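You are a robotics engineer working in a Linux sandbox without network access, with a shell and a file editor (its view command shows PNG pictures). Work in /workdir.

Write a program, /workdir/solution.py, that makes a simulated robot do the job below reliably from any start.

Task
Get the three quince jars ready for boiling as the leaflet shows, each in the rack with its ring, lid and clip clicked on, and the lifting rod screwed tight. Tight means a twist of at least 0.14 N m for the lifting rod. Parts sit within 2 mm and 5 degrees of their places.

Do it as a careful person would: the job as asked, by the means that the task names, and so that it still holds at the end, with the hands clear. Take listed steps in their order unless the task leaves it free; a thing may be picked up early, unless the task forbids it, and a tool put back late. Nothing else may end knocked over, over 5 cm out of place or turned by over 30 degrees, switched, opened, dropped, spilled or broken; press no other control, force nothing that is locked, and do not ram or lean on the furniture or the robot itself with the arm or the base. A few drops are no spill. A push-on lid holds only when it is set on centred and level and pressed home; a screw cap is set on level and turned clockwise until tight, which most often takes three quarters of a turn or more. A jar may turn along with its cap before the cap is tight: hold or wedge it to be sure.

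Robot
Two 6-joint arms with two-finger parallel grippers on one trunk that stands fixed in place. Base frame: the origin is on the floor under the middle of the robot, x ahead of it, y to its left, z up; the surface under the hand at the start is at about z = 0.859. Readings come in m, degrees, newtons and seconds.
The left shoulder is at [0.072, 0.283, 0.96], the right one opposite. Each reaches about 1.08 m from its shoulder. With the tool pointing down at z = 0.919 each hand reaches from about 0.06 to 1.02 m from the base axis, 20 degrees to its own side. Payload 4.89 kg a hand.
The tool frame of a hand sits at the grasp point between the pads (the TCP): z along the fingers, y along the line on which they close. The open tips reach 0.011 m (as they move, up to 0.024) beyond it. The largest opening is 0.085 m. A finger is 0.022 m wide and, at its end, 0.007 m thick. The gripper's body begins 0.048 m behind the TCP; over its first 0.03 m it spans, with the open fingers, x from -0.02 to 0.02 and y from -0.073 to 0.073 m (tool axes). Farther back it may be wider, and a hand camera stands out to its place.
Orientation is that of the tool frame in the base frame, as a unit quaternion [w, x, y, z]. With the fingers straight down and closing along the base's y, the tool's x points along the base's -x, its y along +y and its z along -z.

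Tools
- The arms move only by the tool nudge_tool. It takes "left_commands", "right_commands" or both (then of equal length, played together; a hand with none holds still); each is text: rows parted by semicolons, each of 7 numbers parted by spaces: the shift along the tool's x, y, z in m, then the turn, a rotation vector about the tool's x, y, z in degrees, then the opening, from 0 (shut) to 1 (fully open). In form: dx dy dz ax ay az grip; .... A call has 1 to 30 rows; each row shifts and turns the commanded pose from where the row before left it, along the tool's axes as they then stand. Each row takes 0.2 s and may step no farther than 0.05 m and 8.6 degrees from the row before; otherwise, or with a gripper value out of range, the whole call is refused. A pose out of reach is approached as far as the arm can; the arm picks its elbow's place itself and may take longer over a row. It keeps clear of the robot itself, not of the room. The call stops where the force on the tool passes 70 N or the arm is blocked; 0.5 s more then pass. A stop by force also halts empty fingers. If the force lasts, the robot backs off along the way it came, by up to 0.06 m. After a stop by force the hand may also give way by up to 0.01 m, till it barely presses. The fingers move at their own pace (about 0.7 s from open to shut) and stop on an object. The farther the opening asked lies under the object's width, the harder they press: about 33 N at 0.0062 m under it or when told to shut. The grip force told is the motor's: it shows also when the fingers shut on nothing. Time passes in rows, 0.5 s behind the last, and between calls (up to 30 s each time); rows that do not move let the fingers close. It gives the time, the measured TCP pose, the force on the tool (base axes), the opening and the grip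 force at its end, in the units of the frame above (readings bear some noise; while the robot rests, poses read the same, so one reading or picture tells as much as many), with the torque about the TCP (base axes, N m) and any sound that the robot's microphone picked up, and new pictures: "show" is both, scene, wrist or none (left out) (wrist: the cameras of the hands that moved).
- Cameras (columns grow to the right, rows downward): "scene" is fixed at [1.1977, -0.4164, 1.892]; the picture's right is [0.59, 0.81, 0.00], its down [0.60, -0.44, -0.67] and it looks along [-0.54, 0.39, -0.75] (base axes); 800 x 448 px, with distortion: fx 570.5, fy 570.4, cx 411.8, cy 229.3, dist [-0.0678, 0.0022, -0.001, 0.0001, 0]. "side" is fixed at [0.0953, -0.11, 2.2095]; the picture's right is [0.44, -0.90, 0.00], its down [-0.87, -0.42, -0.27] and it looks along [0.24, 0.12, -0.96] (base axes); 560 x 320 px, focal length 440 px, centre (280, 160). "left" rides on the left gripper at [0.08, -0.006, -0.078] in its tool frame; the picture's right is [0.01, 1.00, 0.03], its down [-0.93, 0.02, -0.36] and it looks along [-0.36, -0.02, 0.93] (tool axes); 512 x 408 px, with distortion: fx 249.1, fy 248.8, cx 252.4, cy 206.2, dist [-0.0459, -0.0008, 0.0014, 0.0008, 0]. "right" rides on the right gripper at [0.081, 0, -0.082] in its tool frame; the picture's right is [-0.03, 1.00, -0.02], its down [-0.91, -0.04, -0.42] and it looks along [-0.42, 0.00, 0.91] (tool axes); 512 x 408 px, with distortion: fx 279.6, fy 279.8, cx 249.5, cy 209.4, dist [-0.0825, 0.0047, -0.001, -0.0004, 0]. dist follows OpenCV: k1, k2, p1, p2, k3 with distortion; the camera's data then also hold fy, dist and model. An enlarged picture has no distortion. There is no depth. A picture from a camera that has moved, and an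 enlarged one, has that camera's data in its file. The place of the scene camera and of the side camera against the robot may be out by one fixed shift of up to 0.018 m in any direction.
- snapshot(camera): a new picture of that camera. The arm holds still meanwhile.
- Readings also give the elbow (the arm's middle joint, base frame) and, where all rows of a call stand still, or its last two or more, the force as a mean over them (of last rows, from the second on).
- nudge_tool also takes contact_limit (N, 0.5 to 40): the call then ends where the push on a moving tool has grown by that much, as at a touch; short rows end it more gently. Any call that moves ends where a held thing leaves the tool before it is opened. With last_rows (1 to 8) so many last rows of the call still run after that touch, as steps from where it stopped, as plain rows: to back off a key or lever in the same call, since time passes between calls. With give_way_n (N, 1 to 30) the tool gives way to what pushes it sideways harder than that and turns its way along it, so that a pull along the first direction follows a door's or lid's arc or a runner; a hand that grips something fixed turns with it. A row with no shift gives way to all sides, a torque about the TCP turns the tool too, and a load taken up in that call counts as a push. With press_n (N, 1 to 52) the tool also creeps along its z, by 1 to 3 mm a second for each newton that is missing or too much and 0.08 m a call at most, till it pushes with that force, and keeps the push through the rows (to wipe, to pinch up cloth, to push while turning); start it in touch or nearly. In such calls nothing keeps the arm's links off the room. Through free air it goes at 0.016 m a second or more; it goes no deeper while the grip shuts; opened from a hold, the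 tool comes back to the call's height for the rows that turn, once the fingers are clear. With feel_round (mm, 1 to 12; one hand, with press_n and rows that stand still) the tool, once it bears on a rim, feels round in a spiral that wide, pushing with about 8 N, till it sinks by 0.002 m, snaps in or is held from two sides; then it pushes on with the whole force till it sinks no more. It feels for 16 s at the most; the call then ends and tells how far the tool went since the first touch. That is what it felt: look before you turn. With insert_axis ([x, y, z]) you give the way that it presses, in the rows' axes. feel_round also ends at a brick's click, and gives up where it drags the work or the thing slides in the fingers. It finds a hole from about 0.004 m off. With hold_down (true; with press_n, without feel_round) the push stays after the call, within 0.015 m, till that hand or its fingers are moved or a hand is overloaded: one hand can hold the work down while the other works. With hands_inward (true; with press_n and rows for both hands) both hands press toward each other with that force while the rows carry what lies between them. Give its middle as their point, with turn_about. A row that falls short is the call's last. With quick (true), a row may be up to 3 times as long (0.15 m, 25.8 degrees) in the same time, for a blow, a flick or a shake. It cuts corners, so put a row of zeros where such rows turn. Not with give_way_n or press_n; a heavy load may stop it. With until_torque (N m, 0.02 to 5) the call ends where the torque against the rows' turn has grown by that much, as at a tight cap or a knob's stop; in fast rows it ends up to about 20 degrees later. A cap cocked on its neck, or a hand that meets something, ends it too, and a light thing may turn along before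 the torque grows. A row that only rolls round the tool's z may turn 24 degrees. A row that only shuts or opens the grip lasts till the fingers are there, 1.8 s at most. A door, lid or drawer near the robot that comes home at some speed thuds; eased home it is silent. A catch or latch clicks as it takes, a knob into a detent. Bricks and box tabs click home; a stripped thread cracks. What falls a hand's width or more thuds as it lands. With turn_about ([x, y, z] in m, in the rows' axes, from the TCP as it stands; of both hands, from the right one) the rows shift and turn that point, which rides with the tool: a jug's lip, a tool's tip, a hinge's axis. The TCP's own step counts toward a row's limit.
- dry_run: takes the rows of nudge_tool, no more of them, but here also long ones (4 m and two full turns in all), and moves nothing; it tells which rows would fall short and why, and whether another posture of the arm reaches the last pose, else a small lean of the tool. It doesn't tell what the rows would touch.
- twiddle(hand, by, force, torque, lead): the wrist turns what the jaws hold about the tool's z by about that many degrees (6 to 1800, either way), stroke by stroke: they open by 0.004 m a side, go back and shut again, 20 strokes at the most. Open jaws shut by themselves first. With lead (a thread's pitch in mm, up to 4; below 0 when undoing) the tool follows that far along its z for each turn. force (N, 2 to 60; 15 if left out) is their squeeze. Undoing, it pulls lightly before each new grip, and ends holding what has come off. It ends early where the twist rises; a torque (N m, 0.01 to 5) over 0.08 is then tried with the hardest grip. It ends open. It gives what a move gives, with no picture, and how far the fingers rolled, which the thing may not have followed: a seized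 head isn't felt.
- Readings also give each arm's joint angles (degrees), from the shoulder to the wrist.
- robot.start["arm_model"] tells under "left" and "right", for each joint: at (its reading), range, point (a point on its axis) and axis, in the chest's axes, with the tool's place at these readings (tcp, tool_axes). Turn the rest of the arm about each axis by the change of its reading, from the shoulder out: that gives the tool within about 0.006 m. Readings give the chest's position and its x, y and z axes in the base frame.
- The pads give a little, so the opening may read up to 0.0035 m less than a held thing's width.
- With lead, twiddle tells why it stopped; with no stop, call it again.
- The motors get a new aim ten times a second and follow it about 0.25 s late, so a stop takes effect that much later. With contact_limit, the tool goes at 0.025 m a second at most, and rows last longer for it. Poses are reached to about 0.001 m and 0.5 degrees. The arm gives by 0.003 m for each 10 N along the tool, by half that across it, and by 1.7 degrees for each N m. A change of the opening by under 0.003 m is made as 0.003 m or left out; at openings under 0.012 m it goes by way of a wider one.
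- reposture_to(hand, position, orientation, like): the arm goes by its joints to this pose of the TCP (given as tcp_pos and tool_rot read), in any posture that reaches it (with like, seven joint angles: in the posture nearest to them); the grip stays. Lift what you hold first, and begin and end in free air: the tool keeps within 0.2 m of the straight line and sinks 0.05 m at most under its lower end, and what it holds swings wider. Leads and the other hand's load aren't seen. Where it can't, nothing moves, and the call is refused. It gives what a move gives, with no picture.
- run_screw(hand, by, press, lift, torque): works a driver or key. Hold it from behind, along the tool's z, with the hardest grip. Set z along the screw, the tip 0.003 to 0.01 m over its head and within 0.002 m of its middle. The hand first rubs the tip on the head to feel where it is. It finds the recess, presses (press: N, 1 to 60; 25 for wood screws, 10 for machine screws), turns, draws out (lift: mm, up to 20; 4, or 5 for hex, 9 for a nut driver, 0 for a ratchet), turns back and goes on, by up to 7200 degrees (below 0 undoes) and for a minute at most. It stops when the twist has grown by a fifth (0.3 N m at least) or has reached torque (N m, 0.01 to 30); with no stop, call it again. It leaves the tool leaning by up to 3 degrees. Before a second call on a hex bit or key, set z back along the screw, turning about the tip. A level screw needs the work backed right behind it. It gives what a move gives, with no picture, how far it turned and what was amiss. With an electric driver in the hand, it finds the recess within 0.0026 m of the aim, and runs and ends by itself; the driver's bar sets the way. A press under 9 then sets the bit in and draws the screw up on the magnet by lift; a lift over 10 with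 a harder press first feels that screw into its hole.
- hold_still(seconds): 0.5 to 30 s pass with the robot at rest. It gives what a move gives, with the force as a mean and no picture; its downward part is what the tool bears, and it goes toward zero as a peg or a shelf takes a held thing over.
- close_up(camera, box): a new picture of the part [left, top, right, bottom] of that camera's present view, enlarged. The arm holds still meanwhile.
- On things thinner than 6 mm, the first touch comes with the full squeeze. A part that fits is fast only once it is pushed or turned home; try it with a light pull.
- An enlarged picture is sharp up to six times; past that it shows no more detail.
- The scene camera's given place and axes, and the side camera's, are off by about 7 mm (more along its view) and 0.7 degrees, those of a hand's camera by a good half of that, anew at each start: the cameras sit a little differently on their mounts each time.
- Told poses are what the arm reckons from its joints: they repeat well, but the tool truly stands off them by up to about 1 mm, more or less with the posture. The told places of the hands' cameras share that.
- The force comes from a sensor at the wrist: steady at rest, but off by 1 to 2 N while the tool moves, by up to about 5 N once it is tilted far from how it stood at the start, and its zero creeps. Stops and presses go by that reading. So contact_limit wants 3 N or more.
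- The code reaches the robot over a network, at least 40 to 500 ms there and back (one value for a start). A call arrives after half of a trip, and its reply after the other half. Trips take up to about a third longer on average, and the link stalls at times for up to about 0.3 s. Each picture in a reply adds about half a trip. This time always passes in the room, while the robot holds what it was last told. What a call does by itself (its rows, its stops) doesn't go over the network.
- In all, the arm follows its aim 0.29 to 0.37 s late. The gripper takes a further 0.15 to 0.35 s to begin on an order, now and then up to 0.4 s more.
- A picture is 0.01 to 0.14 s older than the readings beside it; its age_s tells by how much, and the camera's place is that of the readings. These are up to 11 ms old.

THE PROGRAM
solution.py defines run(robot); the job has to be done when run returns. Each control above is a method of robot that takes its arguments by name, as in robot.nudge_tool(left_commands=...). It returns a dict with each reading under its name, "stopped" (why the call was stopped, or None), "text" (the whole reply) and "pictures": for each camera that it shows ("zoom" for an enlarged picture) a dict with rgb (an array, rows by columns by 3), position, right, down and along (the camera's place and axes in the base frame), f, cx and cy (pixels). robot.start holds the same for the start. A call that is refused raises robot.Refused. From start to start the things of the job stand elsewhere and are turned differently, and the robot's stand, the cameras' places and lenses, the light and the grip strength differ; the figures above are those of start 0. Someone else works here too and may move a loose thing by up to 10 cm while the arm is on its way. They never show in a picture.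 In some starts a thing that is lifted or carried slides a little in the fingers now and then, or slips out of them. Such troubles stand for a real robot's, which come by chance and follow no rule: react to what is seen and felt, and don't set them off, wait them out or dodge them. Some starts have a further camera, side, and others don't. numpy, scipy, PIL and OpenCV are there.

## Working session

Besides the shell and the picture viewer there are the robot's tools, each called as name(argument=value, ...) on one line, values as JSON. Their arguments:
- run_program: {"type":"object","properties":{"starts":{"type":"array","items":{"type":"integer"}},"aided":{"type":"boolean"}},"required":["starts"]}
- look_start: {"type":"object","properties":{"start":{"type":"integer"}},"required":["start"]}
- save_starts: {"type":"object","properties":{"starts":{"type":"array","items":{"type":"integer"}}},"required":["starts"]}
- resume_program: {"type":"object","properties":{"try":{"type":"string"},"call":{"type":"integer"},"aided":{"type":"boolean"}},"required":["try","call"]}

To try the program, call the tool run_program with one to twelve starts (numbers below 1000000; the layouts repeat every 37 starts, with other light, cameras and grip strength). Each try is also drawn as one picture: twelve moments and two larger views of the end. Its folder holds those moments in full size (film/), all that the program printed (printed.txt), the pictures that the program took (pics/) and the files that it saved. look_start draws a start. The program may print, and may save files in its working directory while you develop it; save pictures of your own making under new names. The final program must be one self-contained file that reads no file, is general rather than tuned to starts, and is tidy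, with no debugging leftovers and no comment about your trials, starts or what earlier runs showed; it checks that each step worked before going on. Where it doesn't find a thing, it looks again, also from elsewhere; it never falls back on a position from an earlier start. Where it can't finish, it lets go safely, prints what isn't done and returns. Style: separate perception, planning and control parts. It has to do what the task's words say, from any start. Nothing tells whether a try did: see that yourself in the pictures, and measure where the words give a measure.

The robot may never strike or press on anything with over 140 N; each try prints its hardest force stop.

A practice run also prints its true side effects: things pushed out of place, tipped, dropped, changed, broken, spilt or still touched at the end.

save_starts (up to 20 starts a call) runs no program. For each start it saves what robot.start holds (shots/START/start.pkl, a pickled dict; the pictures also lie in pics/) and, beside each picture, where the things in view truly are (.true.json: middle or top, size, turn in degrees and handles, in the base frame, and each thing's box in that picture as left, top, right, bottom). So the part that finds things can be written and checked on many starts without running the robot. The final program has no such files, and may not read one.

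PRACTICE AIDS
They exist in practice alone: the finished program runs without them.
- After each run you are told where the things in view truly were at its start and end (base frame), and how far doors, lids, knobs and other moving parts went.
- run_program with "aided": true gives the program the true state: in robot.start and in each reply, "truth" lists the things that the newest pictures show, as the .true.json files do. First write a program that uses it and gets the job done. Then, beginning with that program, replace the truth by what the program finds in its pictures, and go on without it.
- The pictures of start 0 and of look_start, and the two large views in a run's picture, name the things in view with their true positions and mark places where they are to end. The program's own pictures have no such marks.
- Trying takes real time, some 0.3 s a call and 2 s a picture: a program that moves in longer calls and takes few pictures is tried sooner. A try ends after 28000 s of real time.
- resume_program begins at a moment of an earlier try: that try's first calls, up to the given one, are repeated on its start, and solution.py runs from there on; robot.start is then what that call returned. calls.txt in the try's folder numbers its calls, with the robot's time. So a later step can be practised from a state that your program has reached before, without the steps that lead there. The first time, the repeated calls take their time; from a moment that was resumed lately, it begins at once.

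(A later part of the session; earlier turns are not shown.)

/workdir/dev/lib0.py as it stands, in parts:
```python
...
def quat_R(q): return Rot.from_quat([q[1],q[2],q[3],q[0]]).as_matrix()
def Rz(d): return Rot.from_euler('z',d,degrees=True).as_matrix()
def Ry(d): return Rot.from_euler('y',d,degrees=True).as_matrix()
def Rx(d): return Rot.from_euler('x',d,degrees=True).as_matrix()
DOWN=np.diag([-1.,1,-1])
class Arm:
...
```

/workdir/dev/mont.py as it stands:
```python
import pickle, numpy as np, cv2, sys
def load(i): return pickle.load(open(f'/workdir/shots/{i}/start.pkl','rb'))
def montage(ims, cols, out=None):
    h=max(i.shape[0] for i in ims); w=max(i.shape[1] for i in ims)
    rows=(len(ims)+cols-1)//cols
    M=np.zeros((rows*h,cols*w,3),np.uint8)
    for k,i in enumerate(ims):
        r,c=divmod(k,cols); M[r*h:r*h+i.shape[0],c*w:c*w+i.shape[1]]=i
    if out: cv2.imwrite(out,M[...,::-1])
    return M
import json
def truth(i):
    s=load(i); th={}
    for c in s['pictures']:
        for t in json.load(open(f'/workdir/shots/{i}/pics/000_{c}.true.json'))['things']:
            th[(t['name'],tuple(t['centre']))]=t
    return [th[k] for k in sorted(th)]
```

View /workdir/view/m.png

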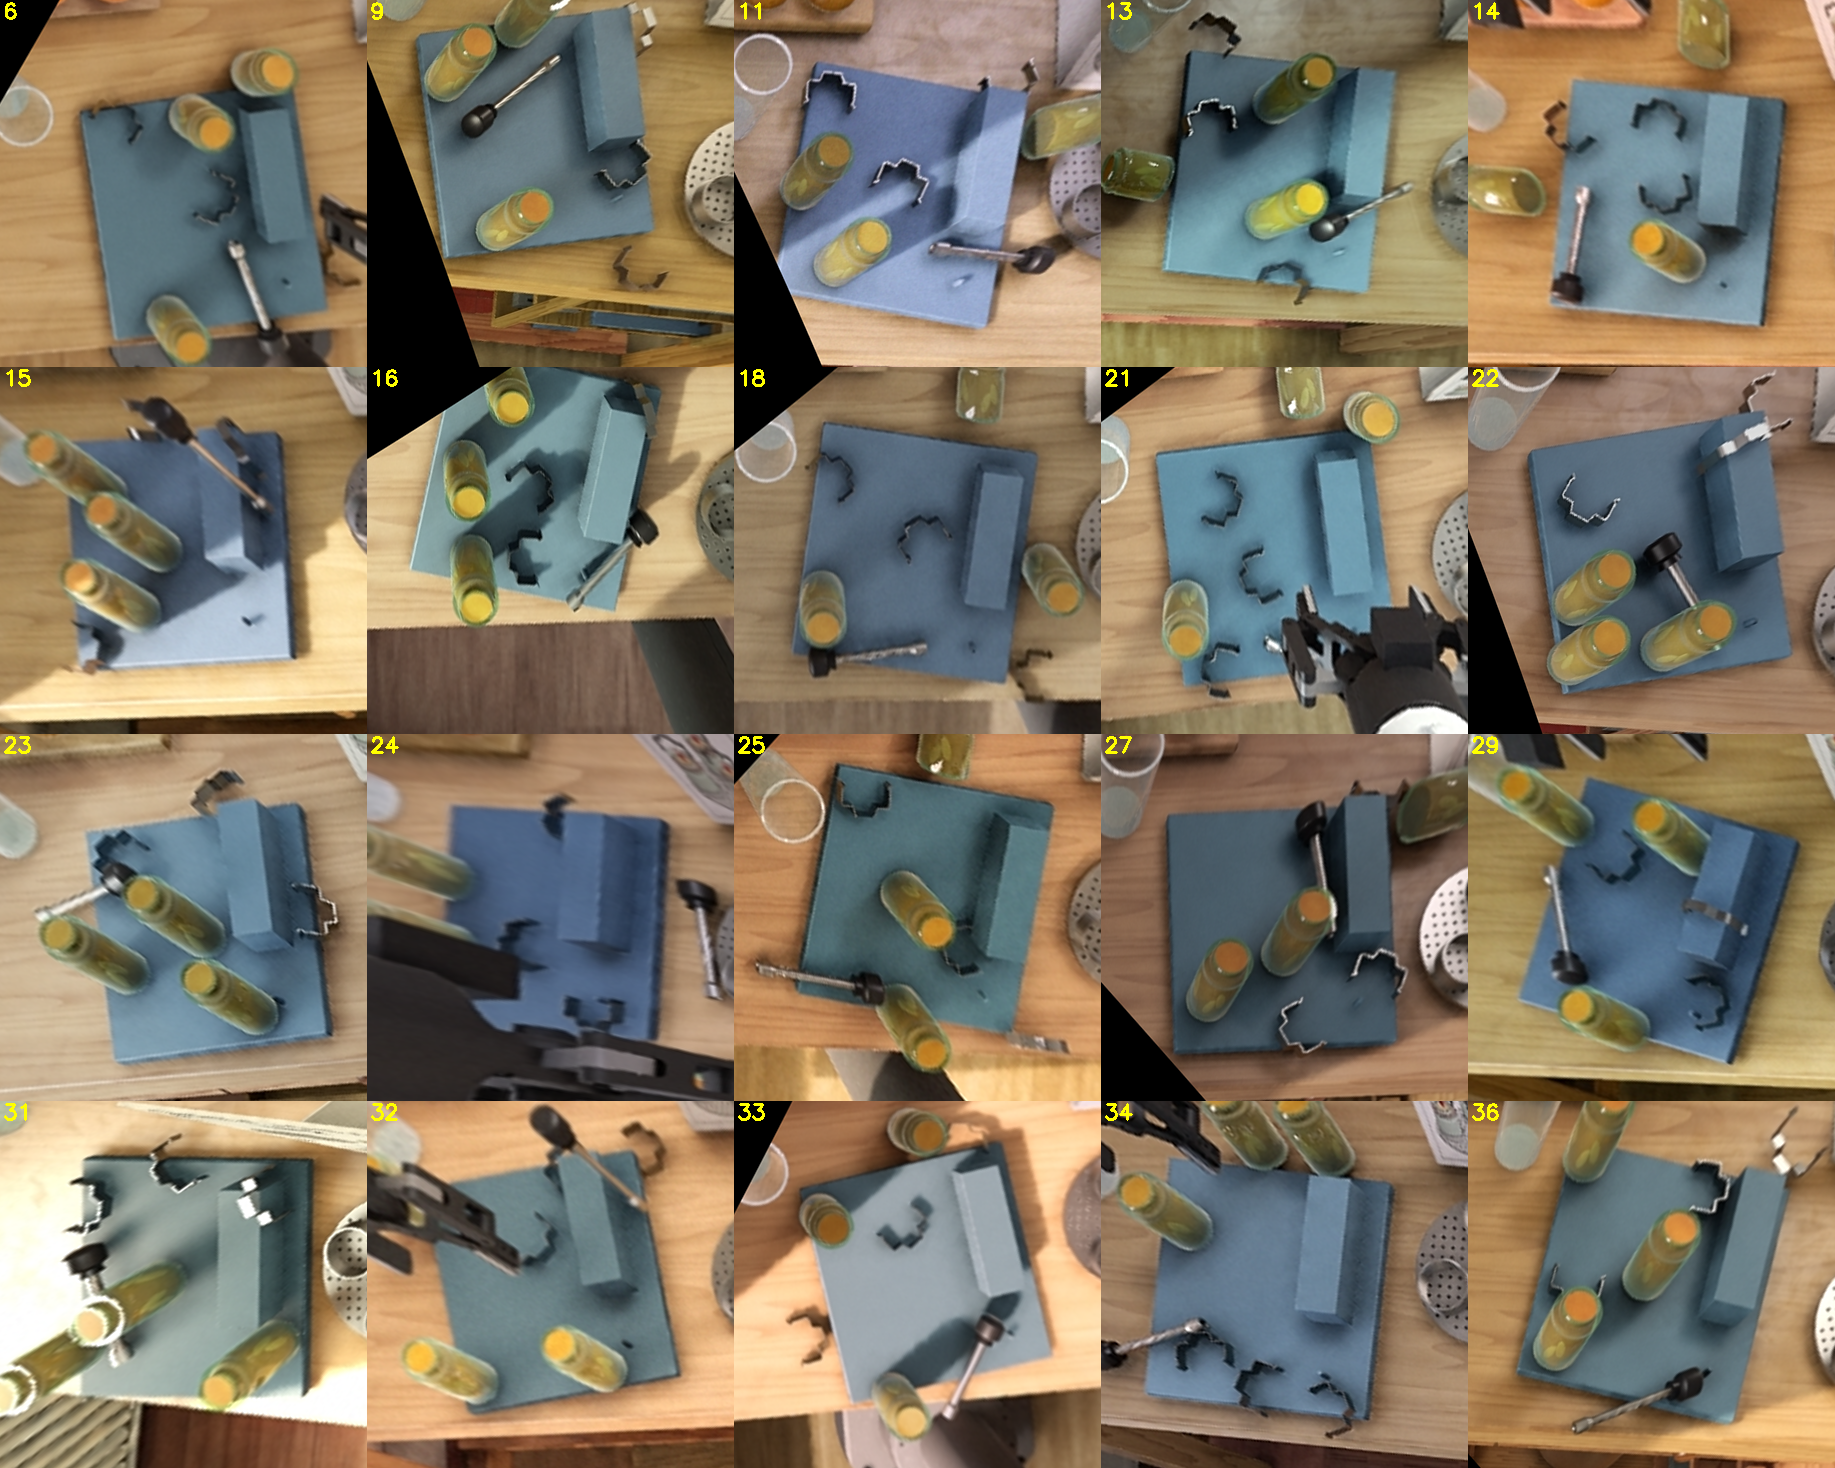

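```bash
cd /workdir; cat dev/lib0.py > solution.py; cat >> solution.py <<'E'
def go2(s,p,R,**kw):
    p=np.array(p,float)
    rows=s.rows(p,R,s.g)
    for i in range(0,len(rows),30):
        rep=s.r.nudge_tool(**{s.n+'_commands':';'.join(rows[i:i+30])},**kw)
    s.p=p; s.R=R
    mp=np.array(rep[s.n+'_tcp_pos']); mR=quat_R(rep[s.n+'_tool_rot'])
    print(s.n,'t',rep['t'],len(rows),rep['stopped'],'err',np.round((mp-p)*1000,1),np.round(Rot.from_matrix(mR@R.T).as_rotvec(degrees=True),2),rep[s.n+'_joint angles'],round(time.time()-T0,1))
    return rep
def run(robot):
    global T0; T0=time.time()
    L=Arm(robot,'left'); R=Arm(robot,'right')
    tr=robot.start['truth']; print(str(tr)[:600])
    things=tr['things'] if isinstance(tr,dict) else tr
    c=np.array([t for t in things if t['name']=='bottling rack'][0]['centre'])
    log=[]
    go2(R,[0.45,-0.4,1.15],DOWN)
    for A,park in ((L,[0.45,0.5,1.15]),(R,[0.45,-0.4,1.15])):
        for yaw,pitch,roll,d in ((0,0,0,.24),(0,0,0,.17),(0,25,0,.2),(0,-15,0,.22),(0,10,25,.22),(0,10,-25,.22),(45,0,0,.2),(90,0,0,.2),(-45,0,0,.2),(-90,0,0,.2),(0,0,0,.2)):
            Rt=Rz(yaw)@Rx(roll)@Ry(pitch)@DOWN
            cam=c-Rt@np.array([-0.39,0,0.92])*d
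            rep=go2(A,cam-Rt@np.array([0.08,0,-0.08]),Rt,show='wrist')
            log.append((A.n,{k:v for k,v in rep.items() if k!='truth'}))
        rep=robot.close_up(camera=A.n,box=[130,100,380,300]); log.append((A.n,rep))
        rep=robot.close_up(camera=A.n,box=[200,150,300,230]); log.append((A.n,rep))
        for k in range(3):
            rep=robot.hold_still(seconds=0.5); print('still',np.round((np.array(rep[A.n+'_tcp_pos'])-A.p)*1000,1),rep[A.n+'_force'],rep[A.n+'_torque'])
        for k in range(3): go2(A,A.p,A.R)
        for k in range(5): go2(A,A.p+[0.0003,0,0],A.R)
        for k in range(5): go2(A,A.p-[0.0003,0,0],A.R)
        go2(A,park,DOWN)
    pickle.dump(log,open('log.pkl','wb'))
E
```

```text
(no output)
```

run_program(starts=[15,22], aided=true)

```text
start 15: the program ran to its end; ended at 102 s after 61 calls; force stops 0; side effects: none; picture: runs/004_start15/film.png
truly, at the start (base frame, m): bottling rack middle [0.551, 0.078, 0.882], turned -95.0 degrees; bottling jar middle [0.413, 0.406, 0.914], turned 33.0 degrees; rubber ring middle [0.564, -0.104, 0.89], turned 5.0 degrees; glass lid middle [0.426, -0.085, 0.887], turned -85.0 degrees; bottling jar middle [0.554, 0.445, 0.914], turned 81.0 degrees; rubber ring middle [0.57, -0.195, 0.89], turned -173.0 degrees; glass lid middle [0.388, -0.219, 0.887], turned -64.0 degrees; bottling jar middle [0.487, 0.381, 0.914], turned -150.0 degrees; rubber ring middle [0.576, -0.286, 0.89], turned -2.0 degrees; glass lid middle [0.484, -0.297, 0.887], turned -41.0 degrees; spring clip middle [0.64, 0.392, 0.884], turned 25.0 degrees; spring clip middle [0.365, 0.465, 0.885], turned -11.0 degrees; spring clip middle [0.601, 0.271, 0.901], turned -153.0 degrees; lifting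 rod middle [0.539, 0.254, 0.948], turned -136.0 degrees; bottling rack right board middle [0.502, -0.197, 0.878], turned -88.0 degrees; bottling rack left board middle [0.491, 0.363, 0.888], turned -86.0 degrees
truly, at the end (base frame, m): bottling rack middle [0.551, 0.078, 0.882], turned -95.0 degrees; bottling jar middle [0.413, 0.406, 0.914], turned 33.0 degrees; rubber ring middle [0.564, -0.104, 0.89], turned 5.0 degrees; glass lid middle [0.426, -0.085, 0.887], turned -85.0 degrees; bottling jar middle [0.554, 0.445, 0.914], turned 81.0 degrees; rubber ring middle [0.57, -0.195, 0.89], turned -173.0 degrees; glass lid middle [0.388, -0.219, 0.887], turned -64.0 degrees; bottling jar middle [0.487, 0.381, 0.914], turned -150.0 degrees; rubber ring middle [0.576, -0.286, 0.89], turned -2.0 degrees; glass lid middle [0.484, -0.297, 0.887], turned -41.0 degrees; spring clip middle [0.64, 0.392, 0.884], turned 25.0 degrees; spring clip middle [0.365, 0.465, 0.885], turned -11.0 degrees; spring clip middle [0.601, 0.271, 0.901], turned -153.0 degrees; lifting rod middle [0.539, 0.254, 0.948], turned -136.0 degrees; juice glass middle [0.6, 0.558, 0.909], turned 66.0 degrees; bottling rack left board middle [0.491, 0.363, 0.888], turned -86.0 degrees
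truly, parts that move: fondue fork drawer slides from 0 (shut) to 361 (open) mm: 0 at the start, 0 to 0 on the way, 0 at the end
, 44.4, 69.8, 78.5, 26.1] 40.1
right t 60.2 6 None err [ 0.3 -0.3  0.6] [ 0.23 -0.06  0.03] [39.5, 21.4, 0.0, 90.0, 123.3, 99.3, 38.5] 41.9
right t 62.2 5 None err [ 0.1 -1.   0.5] [-0.18 -0.16  0.11] [20.3, 23.3, 0.0, 87.6, 109.7, 63.4, 17.6] 43.7
right t 64.7 7 None err [ 0.6 -1.2  0.4] [ 0.17 -0.18 -0.23] [40.7, 58.0, 0.0, 22.5, 56.4, 101.6, 45.6] 45.6
right t 67.1 7 None err [ 0.5 -0.8  0.3] [0.   0.   0.03] [34.3, 29.6, 0.0, 75.4, 104.9, 90.0, -10.7] 47.4
right t 69.4 6 None err [ 0.6 -1.4  0.5] [-0.16  0.   -0.16] [34.4, 29.5, 0.0, 75.5, 104.9, 90.1, -55.4] 49.3
right t 73.8 17 None err [ 0.6 -0.2  0.5] [ 0.04  0.11 -0.03] [34.1, 29.4, 0.0, 75.7, 105.0, 89.9, 79.2] 52.4
right t 76.1 6 None err [ 0.5 -1.1  0.2] [0.08 0.08 0.08] [34.1, 29.1, 0.0, 76.2, 105.3, 89.9, 124.0] 54.2
right t 79.5 12 None err [ 0.3 -1.   0.4] [0.   0.   0.11] [34.1, 29.4, 0.0, 75.6, 105.0, 90.0, 34.0] 56.6
still [ 0.3 -1.   0.4] [0.0, -0.3, -0.7] [0.03, -0.01, 0.0]
still [ 0.3 -1.   0.4] [0.0, -0.5, -0.4] [0.06, -0.01, -0.01]
still [ 0.3 -1.   0.4] [-0.3, -0.3, -0.7] [0.03, -0.06, 0.01]
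right t 85.3 1 None err [ 0.3 -1.   0.4] [0. 0. 0.] [34.1, 29.4, 0.0, 75.6, 105.0, 90.0, 34.2] 60.9
right t 86.5 1 None err [ 0.3 -1.   0.4] [0. 0. 0.] [34.1, 29.4, 0.0, 75.6, 105.0, 90.0, 34.2] 61.8
right t 87.6 1 None err [ 0.3 -1.   0.4] [0. 0. 0.] [34.1, 29.4, 0.0, 75.6, 105.0, 90.0, 34.2] 62.4
right t 88.7 1 None err [ 0.  -1.   0.4] [0. 0. 0.] [34.1, 29.4, 0.0, 75.6, 105.0, 90.0, 34.2] 63.1
right t 89.8 1 None err [-0.3 -1.   0.4] [0. 0. 0.] [34.1, 29.4, 0.0, 75.6, 105.0, 90.0, 34.2] 63.7
right t 90.9 1 None err [-0.6 -1.   0.4] [0. 0. 0.] [34.1, 29.4, 0.0, 75.6, 105.0, 90.0, 34.2] 64.4
right t 92.0 1 None err [ 0.2 -0.5  0.3] [0.   0.11 0.  ] [34.2, 29.6, 0.0, 75.4, 104.9, 90.0, 34.2] 65.2
right t 93.1 1 None err [ 0.6 -1.4  0.3] [0. 0. 0.] [34.1, 29.6, 0.0, 75.4, 104.9, 90.0, 34.1] 65.9
right t 94.2 1 None err [ 0.9 -1.3  0.3] [0. 0. 0.] [34.1, 29.6, 0.0, 75.4, 104.9, 90.0, 34.1] 66.5
right t 95.3 1 None err [ 1.2 -1.3  0.3] [0. 0. 0.] [34.1, 29.6, 0.0, 75.4, 104.9, 90.0, 34.1] 67.1
right t 96.5 1 None err [ 0.1 -1.   0.4] [0. 0. 0.] [34.1, 29.5, 0.0, 75.5, 105.0, 90.0, 34.2] 67.8
right t 97.6 1 None err [ 0.5 -1.1  0.3] [0. 0. 0.] [34.1, 29.5, 0.0, 75.5, 105.0, 90.0, 34.1] 68.7
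right t 98.7 1 None err [ 0.8 -1.1  0.3] [0. 0. 0.] [34.1, 29.5, 0.0, 75.5, 105.0, 90.0, 34.1] 69.3
right t 102.2 12 None err [-0.1 -0.7  0.1] [0.11 0.   0.  ] [-17.3, -17.0, 0.0, 103.3, 86.2, 89.9, -17.3] 71.2

start 22: the program ran to its end; ended at 88 s after 61 calls; force stops 0; side effects: none; picture: runs/004_start22/film.png
truly, at the start (base frame, m): bottling rack middle [0.625, -0.026, 0.882], turned -100.0 degrees; bottling jar middle [0.562, 0.358, 0.916], turned -95.0 degrees; rubber ring middle [0.721, -0.187, 0.889], turned -5.0 degrees; glass lid middle [0.534, -0.162, 0.886], turned 172.0 degrees; bottling jar middle [0.632, 0.355, 0.916], turned 148.0 degrees; rubber ring middle [0.711, -0.281, 0.889], turned -8.0 degrees; glass lid middle [0.575, -0.275, 0.886], turned -52.0 degrees; bottling jar middle [0.581, 0.249, 0.916], turned 48.0 degrees; rubber ring middle [0.701, -0.368, 0.889], turned -4.0 degrees; glass lid middle [0.597, -0.37, 0.886], turned 166.0 degrees; spring clip middle [0.802, 0.187, 0.902], turned -66.0 degrees; spring clip middle [0.744, 0.349, 0.885], turned -118.0 degrees; spring clip middle [0.862, 0.147, 0.885], turned -158.0 degrees; lifting rod middle [0.64, 0.23, 0.892], turned -144.0 degrees; bottling rack left board middle [0.695, 0.251, 0.888], turned -80.0 degrees; bottling rack right board middle [0.649, -0.272, 0.877], turned -95.0 degrees
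truly, at the end (base frame, m): bottling rack middle [0.625, -0.026, 0.882], turned -100.0 degrees; bottling jar middle [0.562, 0.358, 0.916], turned -95.0 degrees; rubber ring middle [0.721, -0.187, 0.889], turned -5.0 degrees; glass lid middle [0.534, -0.162, 0.886], turned 172.0 degrees; bottling jar middle [0.632, 0.355, 0.916], turned 148.0 degrees; rubber ring middle [0.711, -0.281, 0.889], turned -8.0 degrees; glass lid middle [0.575, -0.275, 0.886], turned -52.0 degrees; bottling jar middle [0.581, 0.249, 0.916], turned 48.0 degrees; rubber ring middle [0.701, -0.368, 0.889], turned -4.0 degrees; glass lid middle [0.597, -0.37, 0.886], turned 166.0 degrees; spring clip middle [0.802, 0.187, 0.902], turned -66.0 degrees; spring clip middle [0.744, 0.349, 0.885], turned -118.0 degrees; spring clip middle [0.862, 0.147, 0.885], turned -158.0 degrees; lifting rod middle [0.64, 0.23, 0.892], turned -144.0 degrees; bottling rack right board middle [0.649, -0.272, 0.877], turned -95.0 degrees; raclette cheese slice middle [0.589, 0.696, 0.876]
.2, 126.1, 96.7, 26.8] 36.9
right t 54.4 5 None err [-0.7  0.1  0.8] [-0.08 -0.22 -0.14] [9.7, 25.3, 0.0, 83.1, 102.1, 64.1, 6.2] 38.2
right t 56.6 7 None err [-0.7 -0.3  0.8] [0.09 0.01 0.09] [31.9, 51.5, 0.0, 35.1, 64.3, 105.1, 37.1] 40.0
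right t 58.9 7 None err [-1.  -0.2  1.1] [ 0.03 -0.36  0.18] [23.8, 27.8, 0.0, 78.0, 106.2, 90.0, -21.4] 41.8
right t 60.8 6 None err [-0.4  0.2  1. ] [0. 0. 0.] [23.8, 28.0, 0.0, 77.8, 105.7, 90.0, -66.2] 43.3
right t 65.0 17 None err [-0.4  0.2  1.2] [-0.17  0.19 -0.03] [23.6, 27.9, 0.0, 77.8, 105.5, 90.1, 68.6] 46.2
right t 66.9 6 None err [-1.3  0.1  1. ] [-0.08  0.08 -0.  ] [23.6, 27.7, 0.0, 78.2, 105.7, 90.0, 113.5] 47.6
right t 70.1 12 None err [-1.3 -0.1  1.5] [ 0.   -0.11  0.23] [23.6, 27.8, 0.0, 77.9, 105.9, 90.0, 23.5] 49.9
still [-1.3 -0.2  1.5] [-0.2, 0.4, -0.2] [-0.06, -0.04, -0.02]
still [-1.3 -0.2  1.5] [-0.3, 0.3, -0.4] [-0.05, -0.05, -0.03]
still [-1.3 -0.2  1.5] [-0.5, 0.1, 0.0] [-0.03, -0.08, -0.03]
right t 74.5 1 None err [-1.3 -0.2  1.5] [ 0.   -0.11  0.  ] [23.6, 27.8, 0.0, 77.9, 105.8, 90.0, 23.6] 53.4
right t 75.4 1 None err [-1.3 -0.2  1.5] [ 0.   -0.11  0.  ] [23.6, 27.8, 0.0, 77.9, 105.8, 90.0, 23.6] 54.0
right t 76.3 1 None err [-1.3 -0.2  1.5] [ 0.   -0.11  0.  ] [23.6, 27.8, 0.0, 77.9, 105.8, 90.0, 23.6] 54.5
right t 77.2 1 None err [-0.5 -0.1  0.5] [ 0.   -0.11  0.  ] [23.6, 28.0, 0.0, 77.8, 105.9, 90.0, 23.6] 55.0
right t 78.2 1 None err [-0.8  0.   0.5] [ 0.   -0.11  0.  ] [23.6, 28.0, 0.0, 77.8, 105.9, 90.0, 23.6] 55.5
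right t 79.1 1 None err [-1.1  0.   0.4] [ 0.   -0.11  0.11] [23.6, 28.0, 0.0, 77.8, 105.9, 90.0, 23.6] 56.3
right t 80.0 1 None err [-1.4  0.   0.5] [ 0.   -0.11  0.  ] [23.6, 28.0, 0.0, 77.8, 105.9, 90.0, 23.6] 56.8
right t 81.0 1 None err [-0.8 -0.4  0.6] [ 0.   -0.11  0.  ] [23.5, 28.1, 0.0, 77.7, 105.8, 90.0, 23.5] 57.4
right t 81.9 1 None err [-0.6 -0.3  0.7] [ 0.   -0.11  0.  ] [23.5, 28.1, 0.0, 77.7, 105.8, 90.0, 23.5] 58.0
right t 82.8 1 None err [-0.3 -0.3  0.7] [ 0.   -0.11  0.  ] [23.5, 28.1, 0.0, 77.7, 105.8, 90.0, 23.5] 58.6
right t 83.7 1 None err [-0.7 -0.7  0.5] [ 0.   -0.11  0.  ] [23.6, 27.9, 0.0, 77.9, 105.9, 90.0, 23.5] 59.2
right t 84.6 1 None err [-0.3 -0.7  0.5] [ 0.   -0.11  0.  ] [23.6, 28.0, 0.0, 77.9, 105.9, 90.0, 23.5] 60.0
right t 85.5 1 None err [ 0.  -0.7  0.5] [ 0.   -0.11  0.  ] [23.6, 28.0, 0.0, 77.9, 105.9, 90.0, 23.5] 60.5
right t 88.3 10 None err [-0.9 -0.3  0.2] [ 0.23 -0.23  0.  ] [-17.4, -17.3, 0.0, 103.5, 86.3, 89.8, -17.4] 62.3
```

```bash
cd /workdir; ls runs; cut -c1-200 runs/*_start15/printed.txt | head -62
```

```text
003_start0
004_start15
004_start22
[{'name': 'bottling rack', 'centre': [0.551, 0.078, 0.882], 'size': [0.174, 0.174, 0.028], 'yaw': -95.0, 'tilt': 0, 'foot_top_z': [0.868, 0.897]}, {'name': 'bottling jar', 'centre': [0.413, 0.406, 0.9
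right t 1.6 4 None err [-0.7 -0.3 -0.1] [ 0.23 -0.11  0.  ] [-17.3, -17.2, 0.0, 103.4, 86.3, 89.8, -17.3] 1.0
left t 3.9 6 None err [-0.3 -0.4 -0.3] [0.11 0.   0.  ] [22.5, 13.0, 0.0, 93.3, 106.2, 90.1, 22.5] 2.7
left t 5.3 2 None err [0.2 0.4 0.2] [0. 0. 0.] [21.4, 18.9, 0.0, 95.5, 114.3, 90.0, 21.3] 3.9
left t 7.3 4 None err [-0.3  0.5 -0.2] [-0.02  0.18 -0.11] [17.5, 33.9, 0.0, 67.5, 77.2, 82.7, 15.8] 5.4
left t 9.5 6 None err [-0.9  0.7  0.6] [-0.1   0.07 -0.13] [26.1, 7.0, 0.0, 109.1, 129.5, 96.4, 25.3] 7.0
left t 11.6 5 None err [-0.6 -0.1  0.1] [ 0.05 -0.38  0.05] [31.6, 35.2, 0.0, 63.8, 76.9, 105.5, 37.0] 8.6
left t 14.0 7 None err [0.6 0.1 0.6] [-0.06 -0.18 -0.21] [5.8, 14.1, 0.0, 98.3, 104.1, 64.5, 1.4] 10.5
left t 16.5 7 None err [-0.2 -0.1 -0.5] [-0.12 -0.3  -0.08] [21.8, 15.9, 0.0, 95.2, 111.4, 90.0, 66.7] 12.2
left t 18.7 6 None err [-0.1 -0.5 -0. ] [ 0.16 -0.    0.  ] [21.8, 15.9, 0.0, 95.1, 111.0, 90.1, 111.9] 13.8
left t 23.2 17 None err [-0.2  0.3 -0. ] [-0.04 -0.11 -0.18] [21.9, 16.2, 0.0, 94.8, 111.1, 89.9, -23.3] 16.8
left t 25.4 6 None err [-0.5 -0.4 -0.1] [-0.08  0.08  0.16] [22.1, 16.2, 0.0, 94.8, 110.9, 89.9, -67.8] 18.4
left t 28.9 12 None err [-0.3 -0.6 -0.2] [ 0.   -0.23  0.  ] [21.9, 16.2, 0.0, 94.8, 111.2, 90.0, 22.0] 20.7
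still [-0.2 -0.5 -0.2] [0.2, 0.1, -0.3] [-0.01, 0.02, 0.0]
still [-0.2 -0.5 -0.2] [0.2, 0.2, -0.4] [-0.02, 0.02, 0.01]
still [-0.3 -0.5 -0.2] [0.2, 0.1, -0.3] [-0.01, 0.03, 0.0]
left t 34.7 1 None err [-0.2 -0.5 -0.2] [ 0.   -0.23  0.11] [21.9, 16.2, 0.0, 94.8, 111.2, 90.0, 22.0] 24.6
left t 35.8 1 None err [-0.2 -0.5 -0.2] [ 0.   -0.23  0.11] [21.9, 16.2, 0.0, 94.8, 111.2, 90.0, 22.0] 25.2
left t 36.9 1 None err [-0.2 -0.5 -0.2] [ 0.   -0.23  0.11] [21.9, 16.2, 0.0, 94.8, 111.2, 90.0, 22.0] 25.7
left t 38.0 1 None err [-0.5 -0.5 -0.2] [ 0.   -0.23  0.11] [21.9, 16.2, 0.0, 94.8, 111.2, 90.0, 22.0] 26.6
left t 39.2 1 None err [-0.1 -0.2 -0.2] [ 0.   -0.23  0.11] [21.8, 16.2, 0.0, 94.8, 111.2, 90.0, 21.9] 27.2
left t 40.3 1 None err [-0.5 -0.3 -0.2] [ 0.   -0.23  0.11] [21.8, 16.2, 0.0, 94.8, 111.2, 90.0, 21.9] 27.8
left t 41.4 1 None err [-0.8 -0.3 -0.2] [ 0.   -0.23  0.11] [21.8, 16.2, 0.0, 94.8, 111.2, 90.0, 21.9] 28.4
left t 42.5 1 None err [-1.1 -0.3 -0.2] [ 0.   -0.23  0.11] [21.8, 16.2, 0.0, 94.8, 111.2, 90.0, 21.9] 29.0
left t 43.6 1 None err [-0.8 -0.3 -0.2] [ 0.   -0.23  0.11] [21.8, 16.2, 0.0, 94.8, 111.2, 90.0, 21.9] 29.9
left t 44.7 1 None err [-0.5 -0.3 -0.2] [ 0.   -0.23  0.11] [21.8, 16.2, 0.0, 94.8, 111.2, 90.0, 21.9] 30.6
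left t 45.8 1 None err [-0.2 -0.3 -0.2] [ 0.   -0.23  0.11] [21.8, 16.2, 0.0, 94.8, 111.2, 90.0, 21.9] 31.2
left t 46.9 1 None err [ 0.1 -0.3 -0.2] [ 0.   -0.23  0.11] [21.8, 16.2, 0.0, 94.8, 111.2, 90.0, 21.9] 31.8
left t 48.0 1 None err [-0.4 -0.7 -0.2] [ 0.   -0.23  0.11] [21.9, 16.2, 0.0, 94.8, 111.2, 90.0, 22.0] 32.5
left t 51.2 11 None err [-1.5 -0.1  0.3] [-0.23 -0.23  0.11] [-31.5, -16.2, 0.0, 102.7, 86.6, 89.7, -31.5] 34.6
right t 54.6 12 None err [ 0.  -0.6 -0.4] [-0.11  0.    0.  ] [35.0, 26.8, 0.0, 74.2, 101.0, 90.1, 35.0] 37.1
right t 56.1 2 None err [ 0.4 -1.1 -0.6] [0.   0.11 0.  ] [33.6, 31.7, 0.0, 76.4, 108.0, 90.0, 33.6] 38.5
right t 57.9 4 None err [ 0.2 -0.4  0.7] [ 0.02 -0.18  0.11] [28.4, 47.6, 0.0, 44.4, 69.8, 78.5, 26.1] 40.1
right t 60.2 6 None err [ 0.3 -0.3  0.6] [ 0.23 -0.06  0.03] [39.5, 21.4, 0.0, 90.0, 123.3, 99.3, 38.5] 41.9
right t 62.2 5 None err [ 0.1 -1.   0.5] [-0.18 -0.16  0.11] [20.3, 23.3, 0.0, 87.6, 109.7, 63.4, 17.6] 43.7
right t 64.7 7 None err [ 0.6 -1.2  0.4] [ 0.17 -0.18 -0.23] [40.7, 58.0, 0.0, 22.5, 56.4, 101.6, 45.6] 45.6
right t 67.1 7 None err [ 0.5 -0.8  0.3] [0.   0.   0.03] [34.3, 29.6, 0.0, 75.4, 104.9, 90.0, -10.7] 47.4
right t 69.4 6 None err [ 0.6 -1.4  0.5] [-0.16  0.   -0.16] [34.4, 29.5, 0.0, 75.5, 104.9, 90.1, -55.4] 49.3
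right t 73.8 17 None err [ 0.6 -0.2  0.5] [ 0.04  0.11 -0.03] [34.1, 29.4, 0.0, 75.7, 105.0, 89.9, 79.2] 52.4
right t 76.1 6 None err [ 0.5 -1.1  0.2] [0.08 0.08 0.08] [34.1, 29.1, 0.0, 76.2, 105.3, 89.9, 124.0] 54.2
right t 79.5 12 None err [ 0.3 -1.   0.4] [0.   0.   0.11] [34.1, 29.4, 0.0, 75.6, 105.0, 90.0, 34.0] 56.6
still [ 0.3 -1.   0.4] [0.0, -0.3, -0.7] [0.03, -0.01, 0.0]
still [ 0.3 -1.   0.4] [0.0, -0.5, -0.4] [0.06, -0.01, -0.01]
still [ 0.3 -1.   0.4] [-0.3, -0.3, -0.7] [0.03, -0.06, 0.01]
right t 85.3 1 None err [ 0.3 -1.   0.4] [0. 0. 0.] [34.1, 29.4, 0.0, 75.6, 105.0, 90.0, 34.2] 60.9
right t 86.5 1 None err [ 0.3 -1.   0.4] [0. 0. 0.] [34.1, 29.4, 0.0, 75.6, 105.0, 90.0, 34.2] 61.8
right t 87.6 1 None err [ 0.3 -1.   0.4] [0. 0. 0.] [34.1, 29.4, 0.0, 75.6, 105.0, 90.0, 34.2] 62.4
right t 88.7 1 None err [ 0.  -1.   0.4] [0. 0. 0.] [34.1, 29.4, 0.0, 75.6, 105.0, 90.0, 34.2] 63.1
right t 89.8 1 None err [-0.3 -1.   0.4] [0. 0. 0.] [34.1, 29.4, 0.0, 75.6, 105.0, 90.0, 34.2] 63.7
right t 90.9 1 None err [-0.6 -1.   0.4] [0. 0. 0.] [34.1, 29.4, 0.0, 75.6, 105.0, 90.0, 34.2] 64.4
right t 92.0 1 None err [ 0.2 -0.5  0.3] [0.   0.11 0.  ] [34.2, 29.6, 0.0, 75.4, 104.9, 90.0, 34.2] 65.2
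right t 93.1 1 None err [ 0.6 -1.4  0.3] [0. 0. 0.] [34.1, 29.6, 0.0, 75.4, 104.9, 90.0, 34.1] 65.9
right t 94.2 1 None err [ 0.9 -1.3  0.3] [0. 0. 0.] [34.1, 29.6, 0.0, 75.4, 104.9, 90.0, 34.1] 66.5
right t 95.3 1 None err [ 1.2 -1.3  0.3] [0. 0. 0.] [34.1, 29.6, 0.0, 75.4, 104.9, 90.0, 34.1] 67.1
right t 96.5 1 None err [ 0.1 -1.   0.4] [0. 0. 0.] [34.1, 29.5, 0.0, 75.5, 105.0, 90.0, 34.2] 67.8
right t 97.6 1 None err [ 0.5 -1.1  0.3] [0. 0. 0.] [34.1, 29.5, 0.0, 75.5, 105.0, 90.0, 34.1] 68.7
right t 98.7 1 None err [ 0.8 -1.1  0.3] [0. 0. 0.] [34.1, 29.5, 0.0, 75.5, 105.0, 90.0, 34.1] 69.3
right t 102.2 12 None err [-0.1 -0.7  0.1] [0.11 0.   0.  ] [-17.3, -17.0, 0.0, 103.3, 86.2, 89.9, -17.3] 71.2
```

```bash
cd /workdir; ls runs/004_start15; mkdir -p dev/src; cat > dev/src/a_geometry.py <<'E'
import itertools

import cv2
import numpy as np
from scipy import ndimage
from scipy.optimize import least_squares
from scipy.spatial import cKDTree
from scipy.spatial.transform import Rotation

# ======================================================================================
# Geometry: poses are 4 x 4 matrices, lengths are in metres and angles in degrees
# ======================================================================================

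MM = 1e-3
EX, EY, EZ = np.eye(3)
DOWN = np.diag([-1.0, 1.0, -1.0])


def unit(v):
    v = np.asarray(v, float)
    return v / np.maximum(np.linalg.norm(v, axis=-1, keepdims=True), 1e-12)


def norm(v):
    return np.linalg.norm(v, axis=-1)


def rot(axis, degrees):
    return Rotation.from_rotvec(unit(axis) * degrees, degrees=True).as_matrix()


def rotvec(R):
    return Rotation.from_matrix(R).as_rotvec(degrees=True)


def pose(R=None, p=(0.0, 0.0, 0.0)):
    T = np.eye(4)
    if R is not None:
        T[:3, :3] = R
    T[:3, 3] = p
    return T


def small_pose(x):
    """The pose for a shift x[:3] and a rotation vector x[3:] in radians."""
    return pose(Rotation.from_rotvec(x[3:6]).as_matrix(), x[:3])


def inverse(T):
    return pose(T[:3, :3].T, -T[:3, :3].T @ T[:3, 3])


def apply(T, points):
    return np.asarray(points, float) @ T[:3, :3].T + T[:3, 3]


def shifted(T, by):
    return pose(T[:3, :3], T[:3, 3] + by)


def axes(z, x=None, y=None):
    """The rotation with this z axis whose x (or y) axis is nearest to the one given."""
    z = unit(z)
    if y is not None:
        x = np.cross(y, z)
    elif x is None:
        x = EX if abs(z[0]) < 0.9 else EY
    y = unit(np.cross(z, x))
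    return np.column_stack([np.cross(y, z), y, z])


def heading(v):
    return np.degrees(np.arctan2(v[1], v[0]))


def direction(degrees):
    a = np.radians(degrees)
    return np.stack([np.cos(a), np.sin(a), 0 * a], -1)


def angle_between(a, b):
    return np.degrees(np.arccos(np.clip(unit(a) @ unit(b), -1, 1)))


def wrap(degrees, period=360.0):
    return (degrees + period / 2) % period - period / 2


def circle(radius, z=0.0, n=48):
    return direction(np.arange(n) * 360.0 / n) * radius + EZ * z
E
cat > dev/cal_test.py <<'E'
import sys,pickle
exec(open('/workdir/dev/src/a_geometry.py').read())
class View:
    def __init__(s,pic,fix=np.eye(4)):
        s.rgb=pic['rgb']; s.told=pose(Rotation.from_matrix(np.column_stack([pic['right'],pic['down'],pic['along']])).as_matrix(),pic['position'])
        s.T=s.told@fix; s.f=np.array([pic['f'],pic.get('fy',pic['f'])]); s.c=np.array([pic['cx'],pic['cy']]); s.k=np.array(pic.get('dist',np.zeros(5)),float)
    def project(s,P,T=None):
        q=apply(inverse(s.T if T is None else T),P); x=q[...,0]/q[...,2]; y=q[...,1]/q[...,2]; r2=x*x+y*y; k=s.k
        g=1+r2*(k[0]+r2*(k[1]+r2*k[4]))
        return np.stack([x*g+2*k[2]*x*y+k[3]*(r2+2*x*x),y*g+k[2]*(r2+2*y*y)+2*k[3]*x*y],-1)*s.f+s.c
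    def on_plane(s,uv,z):
        K=np.array([[s.f[0],0,s.c[0]],[0,s.f[1],s.c[1]],[0,0,1]])
        n=cv2.undistortPoints(np.asarray(uv,float).reshape(-1,1,2),K,s.k).reshape(-1,2)
        d=np.c_[n,np.ones(len(n))]@s.T[:3,:3].T
        return s.T[:3,3]+d*((z-s.T[2,3])/d[:,2])[:,None]
def dots(v,sig):
    g=np.log(v.rgb.astype(np.float32).mean(2)+12)
    r=cv2.GaussianBlur(g,(0,0),sig*1.6)-cv2.GaussianBlur(g,(0,0),sig*0.8)
    m=(r==cv2.dilate(r,np.ones((5,5))))&(r>0.12); m[:2]=m[-2:]=0; m[:,:2]=m[:,-2:]=0
    y,x=np.nonzero(m)
    hxx=r[y,x+1]+r[y,x-1]-2*r[y,x]; hyy=r[y+1,x]+r[y-1,x]-2*r[y,x]; hxy=(r[y+1,x+1]+r[y-1,x-1]-r[y+1,x-1]-r[y-1,x+1])/4
    gx=(r[y,x+1]-r[y,x-1])/2; gy=(r[y+1,x]-r[y-1,x])/2; det=hxx*hyy-hxy**2
    ok=det>0.19*(hxx+hyy)**2
    return np.c_[x-(hyy*gx-hxy*gy)/det,y-(hxx*gy-hxy*gx)/det][ok]
if __name__=='__main__':
  for run,c,yaw,D in (('004_start15',[0.551,0.078,0.872],-95,.174),('004_start22',[0.625,-0.026,0.872],-100,.184)):
    log=pickle.load(open(f'/workdir/runs/{run}/log.pkl','rb'))
    for hand in ('left','right'):
        V=[View(list(r['pictures'].values())[0]) for h,r in log if h==hand]
        obs=[]
        for v in V:
            d=norm(v.T[:3,3]-c); uv=dots(v,v.f[0]*0.0015/d); P=v.on_plane(uv,c[2]); q=((P-c)@rot(EZ,yaw))[:,:2]; ok=norm(q)<D/2; q=q[ok]; uv=uv[ok]
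            best=max(((abs(np.exp(2j*np.pi*(q@rot(EZ,a)[:2,:2])/p).sum(0)).sum(),a,p) for a in np.arange(-2,2,.25) for p in np.arange(.009,.013,.00005)))
            _,a,p=best; q=q@rot(EZ,a)[:2,:2]; ph=np.angle(np.exp(2j*np.pi*q/p).sum(0))/2/np.pi
            ij=np.round(q/p-ph); ok=norm(q/p-ph-ij)<0.12
            if len(obs)<2: print(len(q),ok.sum(),a,round(p*1000,2),np.round(ph,2),ij[ok].min(0),ij[ok].max(0))
            obs.append((np.c_[ij[ok],0*ij[ok,0]],uv[ok]))
        def res(x,n=11,sep=False):
            F=small_pose(x[:6]); Tr=pose(rot(EZ,yaw),c)@small_pose(x[6:12])
            r=[(v.project(apply(Tr,ij*x[12]),v.told@F)-uv)/v.f[0]*norm(v.T[:3,3]-c)*1000 for v,(ij,uv) in zip(V[:n],obs)]
            return r if sep else np.concatenate(r).ravel()
        s=least_squares(res,np.r_[np.zeros(12),p],loss='soft_l1',f_scale=0.2,x_scale='jac'); x=s.x
        print(hand,'fix',np.round(x[:3]*1000,2),np.round(np.degrees(x[3:6]),2),'rack',np.round(x[6:9]*1000,2),np.round(np.degrees(x[9:12]),2),'pitch',round(x[12]*1000,3),D/x[12])
        print('  ',[(np.round(np.median(r,0),2).tolist(),round(float(np.median(norm(r-np.median(r,0)))),2)) for r in res(x,13,True)])
E
python3 dev/cal_test.py
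```

```text
calls.txt
film
film.png
log.pkl
pics
printed.txt
solution.py
143 139 -0.5 11.5 [-0.37  0.1 ] [-7. -7.] [7. 7.]
141 135 -0.5 11.6 [-0.35  0.07] [-7. -7.] [7. 7.]
left fix [-3.93  1.79  0.22] [ 0.34  0.02 -0.24] rack [0.08 0.47 3.45] [-0.04  0.   -0.33] pitch 11.371 15.301425414905106
   [([-0.09, 0.15], 0.11), ([-0.03, 0.09], 0.06), ([0.12, 0.32], 0.07), ([-0.17, -0.35], 0.11), ([10.45, -0.04], 1.5), ([-0.1, -0.02], 0.11), ([0.26, -0.15], 0.1), ([-0.01, -0.07], 0.12), ([0.15, 0.11], 0.08), ([-0.37, -0.1], 0.12), ([-0.08, -0.05], 0.13), ([-0.18, -0.25], 0.06), ([-0.27, -0.3], 0.04)]
125 123 -0.25 11.45 [ 0.   -0.03] [-7. -7.] [7. 7.]
141 136 -0.25 11.5 [-0.02 -0.03] [-7. -7.] [7. 7.]
right fix [-0.91  2.01 -2.  ] [-0.03  0.13  0.18] rack [0.03 0.48 3.77] [-0.05  0.15 -0.39] pitch 11.429 15.224808780226986
   [([0.03, 0.05], 0.09), ([-0.0, 0.05], 0.08), ([0.04, -0.14], 0.15), ([-0.16, -0.17], 0.1), ([0.03, 0.11], 0.11), ([-0.01, 0.16], 0.13), ([0.18, -0.01], 0.14), ([0.01, 0.1], 0.11), ([0.05, -0.02], 0.08), ([0.06, -0.03], 0.1), ([-0.24, -0.05], 0.09), ([-0.47, -0.36], 0.06), ([-0.5, -0.44], 0.05)]
143 139 0.25 11.95 [0.33 0.13] [-7. -7.] [7. 7.]
140 138 0.25 11.9 [0.28 0.13] [-7. -7.] [7. 7.]
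left fix [ 1.62  1.02 -4.65] [-0.17  0.55 -0.28] rack [0.11 0.26 3.54] [0.04 0.05 0.59] pitch 12.011 15.3188650767683
   [([0.06, -0.09], 0.13), ([-0.03, -0.02], 0.08), ([0.07, -0.03], 0.11), ([0.07, -0.32], 0.1), ([0.05, 0.19], 0.1), ([-0.14, 0.07], 0.09), ([0.06, 0.02], 0.07), ([0.02, -0.04], 0.09), ([0.0, 0.03], 0.07), ([-0.08, -0.05], 0.05), ([-0.1, 0.18], 0.14), ([-0.33, -0.13], 0.14), ([-0.39, -0.2], 0.11)]
148 141 -0.25 12.2 [ 0.19 -0.12] [-7. -7.] [7. 6.]
144 138 -0.25 12.3 [ 0.16 -0.07] [-7. -7.] [7. 6.]
right fix [0.89 1.   1.06] [-0.42  0.19 -0.16] rack [ 0.17 -0.16  3.71] [ 0.04 -0.01 -0.17] pitch 12.019 15.308597891388258
   [([0.22, -0.06], 0.08), ([0.1, -0.14], 0.08), ([0.07, 0.09], 0.06), ([0.1, 0.08], 0.1), ([-0.09, -0.24], 0.1), ([-0.14, 0.11], 0.1), ([-0.22, -0.17], 0.11), ([-0.06, 0.02], 0.1), ([-0.04, 0.06], 0.07), ([-0.1, 0.09], 0.08), ([0.11, 0.03], 0.08), ([-0.08, -0.26], 0.1), ([-0.11, -0.28], 0.11)]
```

```bash
cd /workdir; sed -i "s/s.c=np.array(\[pic\['cx'\],pic\['cy'\]\])/s.c=np.array([pic['cx'],pic['cy']])-0.5/" dev/cal_test.py; python3 dev/cal_test.py | sed 's/\[(.*), \((.*), (.*)\)\]/\1/'; python3 -c "
import sys; sys.path.insert(0,'dev')
from mont import *
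import collections
D=collections.defaultdict(list); oth=[]
for i in range(37):
    T=truth(i)
    rack=[t for t in T if t['name']=='bottling rack'][0]; s=rack['size'][0]/0.184
    for t in T:
        D[t['name']].append(np.r_[np.array(t['size'])/s,np.array(t['centre'][:2])-rack['centre'][:2],t['centre'][:2],(t['foot_top_z'][0]-rack['foot_top_z'][0])]*1000)
for k,v in D.items():
    v=np.array(v); print(k,np.round(v[:,:3].mean(0),2),np.round(v[:,:3].std(0),2),'rel',v[:,3:5].min(0).round(),v[:,3:5].max(0).round(),'abs',v[:,5:7].min(0),v[:,5:7].max(0),'foot',np.round(v[v[:,7]>8,7].mean(),2) if (v[:,7]>8).any() else '')
"
```

```text
143 138 -0.5 11.55 [-0.41  0.14] [-7. -7.] [7. 7.]
141 135 -0.5 11.6 [-0.39  0.09] [-7. -7.] [7. 7.]
left fix [-3.93  1.81  0.27] [ 0.45 -0.08 -0.2 ] rack [0.08 0.48 3.46] [-0.04 -0.01 -0.38] pitch 11.371 15.302699944339722
   ([0.01, -0.06], 0.06), ([0.02, 0.0], 0.05)
125 123 -0.25 11.5 [-0.05  0.02] [-7. -7.] [7. 7.]
141 136 -0.25 11.5 [-0.06  0.  ] [-7. -7.] [7. 7.]
right fix [-0.91  1.99 -1.93] [0.09 0.01 0.23] rack [0.03 0.48 3.78] [-0.06  0.13 -0.45] pitch 11.426 15.228258710985282
   ([-0.24, -0.12], 0.06), ([-0.14, -0.07], 0.06)
143 139 0.25 11.95 [0.29 0.16] [-7. -7.] [7. 7.]
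140 138 0.25 11.95 [0.24 0.15] [-7. -7.] [7. 7.]
left fix [ 1.63  0.99 -4.6 ] [-0.07  0.44 -0.26] rack [0.11 0.26 3.54] [0.04 0.04 0.55] pitch 12.013 15.317240920625476
   ([-0.15, 0.05], 0.13), ([-0.11, 0.1], 0.1)
148 141 -0.25 12.2 [ 0.15 -0.09] [-7. -7.] [7. 6.]
144 139 -0.25 12.3 [ 0.13 -0.05] [-7. -7.] [7. 7.]
right fix [0.88 0.98 1.08] [-0.33  0.09 -0.13] rack [ 0.17 -0.15  3.71] [ 0.03 -0.02 -0.2 ] pitch 12.022 15.305200466893575
   ([0.1, -0.09], 0.09), ([0.16, -0.01], 0.1)
bottling jar [53.98 53.98 73.06] [0.27 0.27 0.33] rel [-211.   79.] [263. 483.] abs [371.  79.] [839. 589.] foot 11.55
bottling rack [184.  184.   30.1] [0.   0.   0.27] rel [0. 0.] [0. 0.] abs [469. -56.] [733. 169.] foot 
bottling rack left board [270.08 290.15  42.11] [0.48 0.54 0.31] rel [-82. 245.] [ 82. 312.] abs [491. 205.] [735. 431.] foot 
bottling rack right board [278.45 300.72  20.54] [11.75 13.15  1.18] rel [ -69. -296.] [  74. -235.] abs [ 473. -335.] [709. -89.] foot 
glass lid [53.98 53.98 13.97] [0.27 0.27 0.29] rel [-196. -394.] [  60. -118.] abs [ 326. -450.] [688.  12.] foot 11.96
lifting rod [ 32.08  32.08 145.06] [0.28 0.28 0.38] rel [-177.   94.] [168. 440.] abs [375.  43.] [761. 547.] foot 11.0
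rubber ring [66.   54.04  3.1 ] [0.31 0.29 0.08] rel [ -17. -392.] [ 157. -146.] abs [ 529. -433.] [784.  -2.] foot 19.92
spring clip [63.3  12.08 40.45] [0.34 0.29 0.34] rel [-186.  110.] [237. 438.] abs [365.  99.] [862. 560.] foot 11.65
hazelnut cup [106.9   74.01  77.09] [2.71 1.88 1.96] rel [  92. -513.] [ 223. -460.] abs [ 648. -527.] [ 868. -349.] foot 
```

```bash
cd /workdir; cat > dev/t1.py <<'E'
import sys; sys.path.insert(0,'dev')
from cal_test import *
from mont import montage
log=pickle.load(open(f'/workdir/runs/004_start22/log.pkl','rb'))
F=small_pose(np.r_[np.array([0.88,0.98,1.08])*MM,np.radians([-0.33,0.09,-0.13])])
Tr=pose(rot(EZ,-100),[0.625,-0.026,0.872])@small_pose(np.r_[np.array([ 0.17,-0.15,3.71])*MM,np.radians([ 0.03,-0.02,-0.2])])
V=[View(list(r['pictures'].values())[0],F) for h,r in log if h=='right']
ims=[]
for v,z in ((V[11],0),(V[11],0.015)):
    g=np.arange(-100,100,0.25)*MM; X,Y=np.meshgrid(g,-g)
    uv=v.project(apply(Tr,np.stack([X,Y,0*X+z],-1))).astype(np.float32)
    im=cv2.remap(v.rgb,uv[...,0],uv[...,1],cv2.INTER_CUBIC)
    im[::40,::2]=(255,255,0); im[::2,::40]=(255,255,0)
    ims.append(im)
montage(ims,2,'view/m.png')
E
python3 dev/t1.py
```

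```text
(no output)
```

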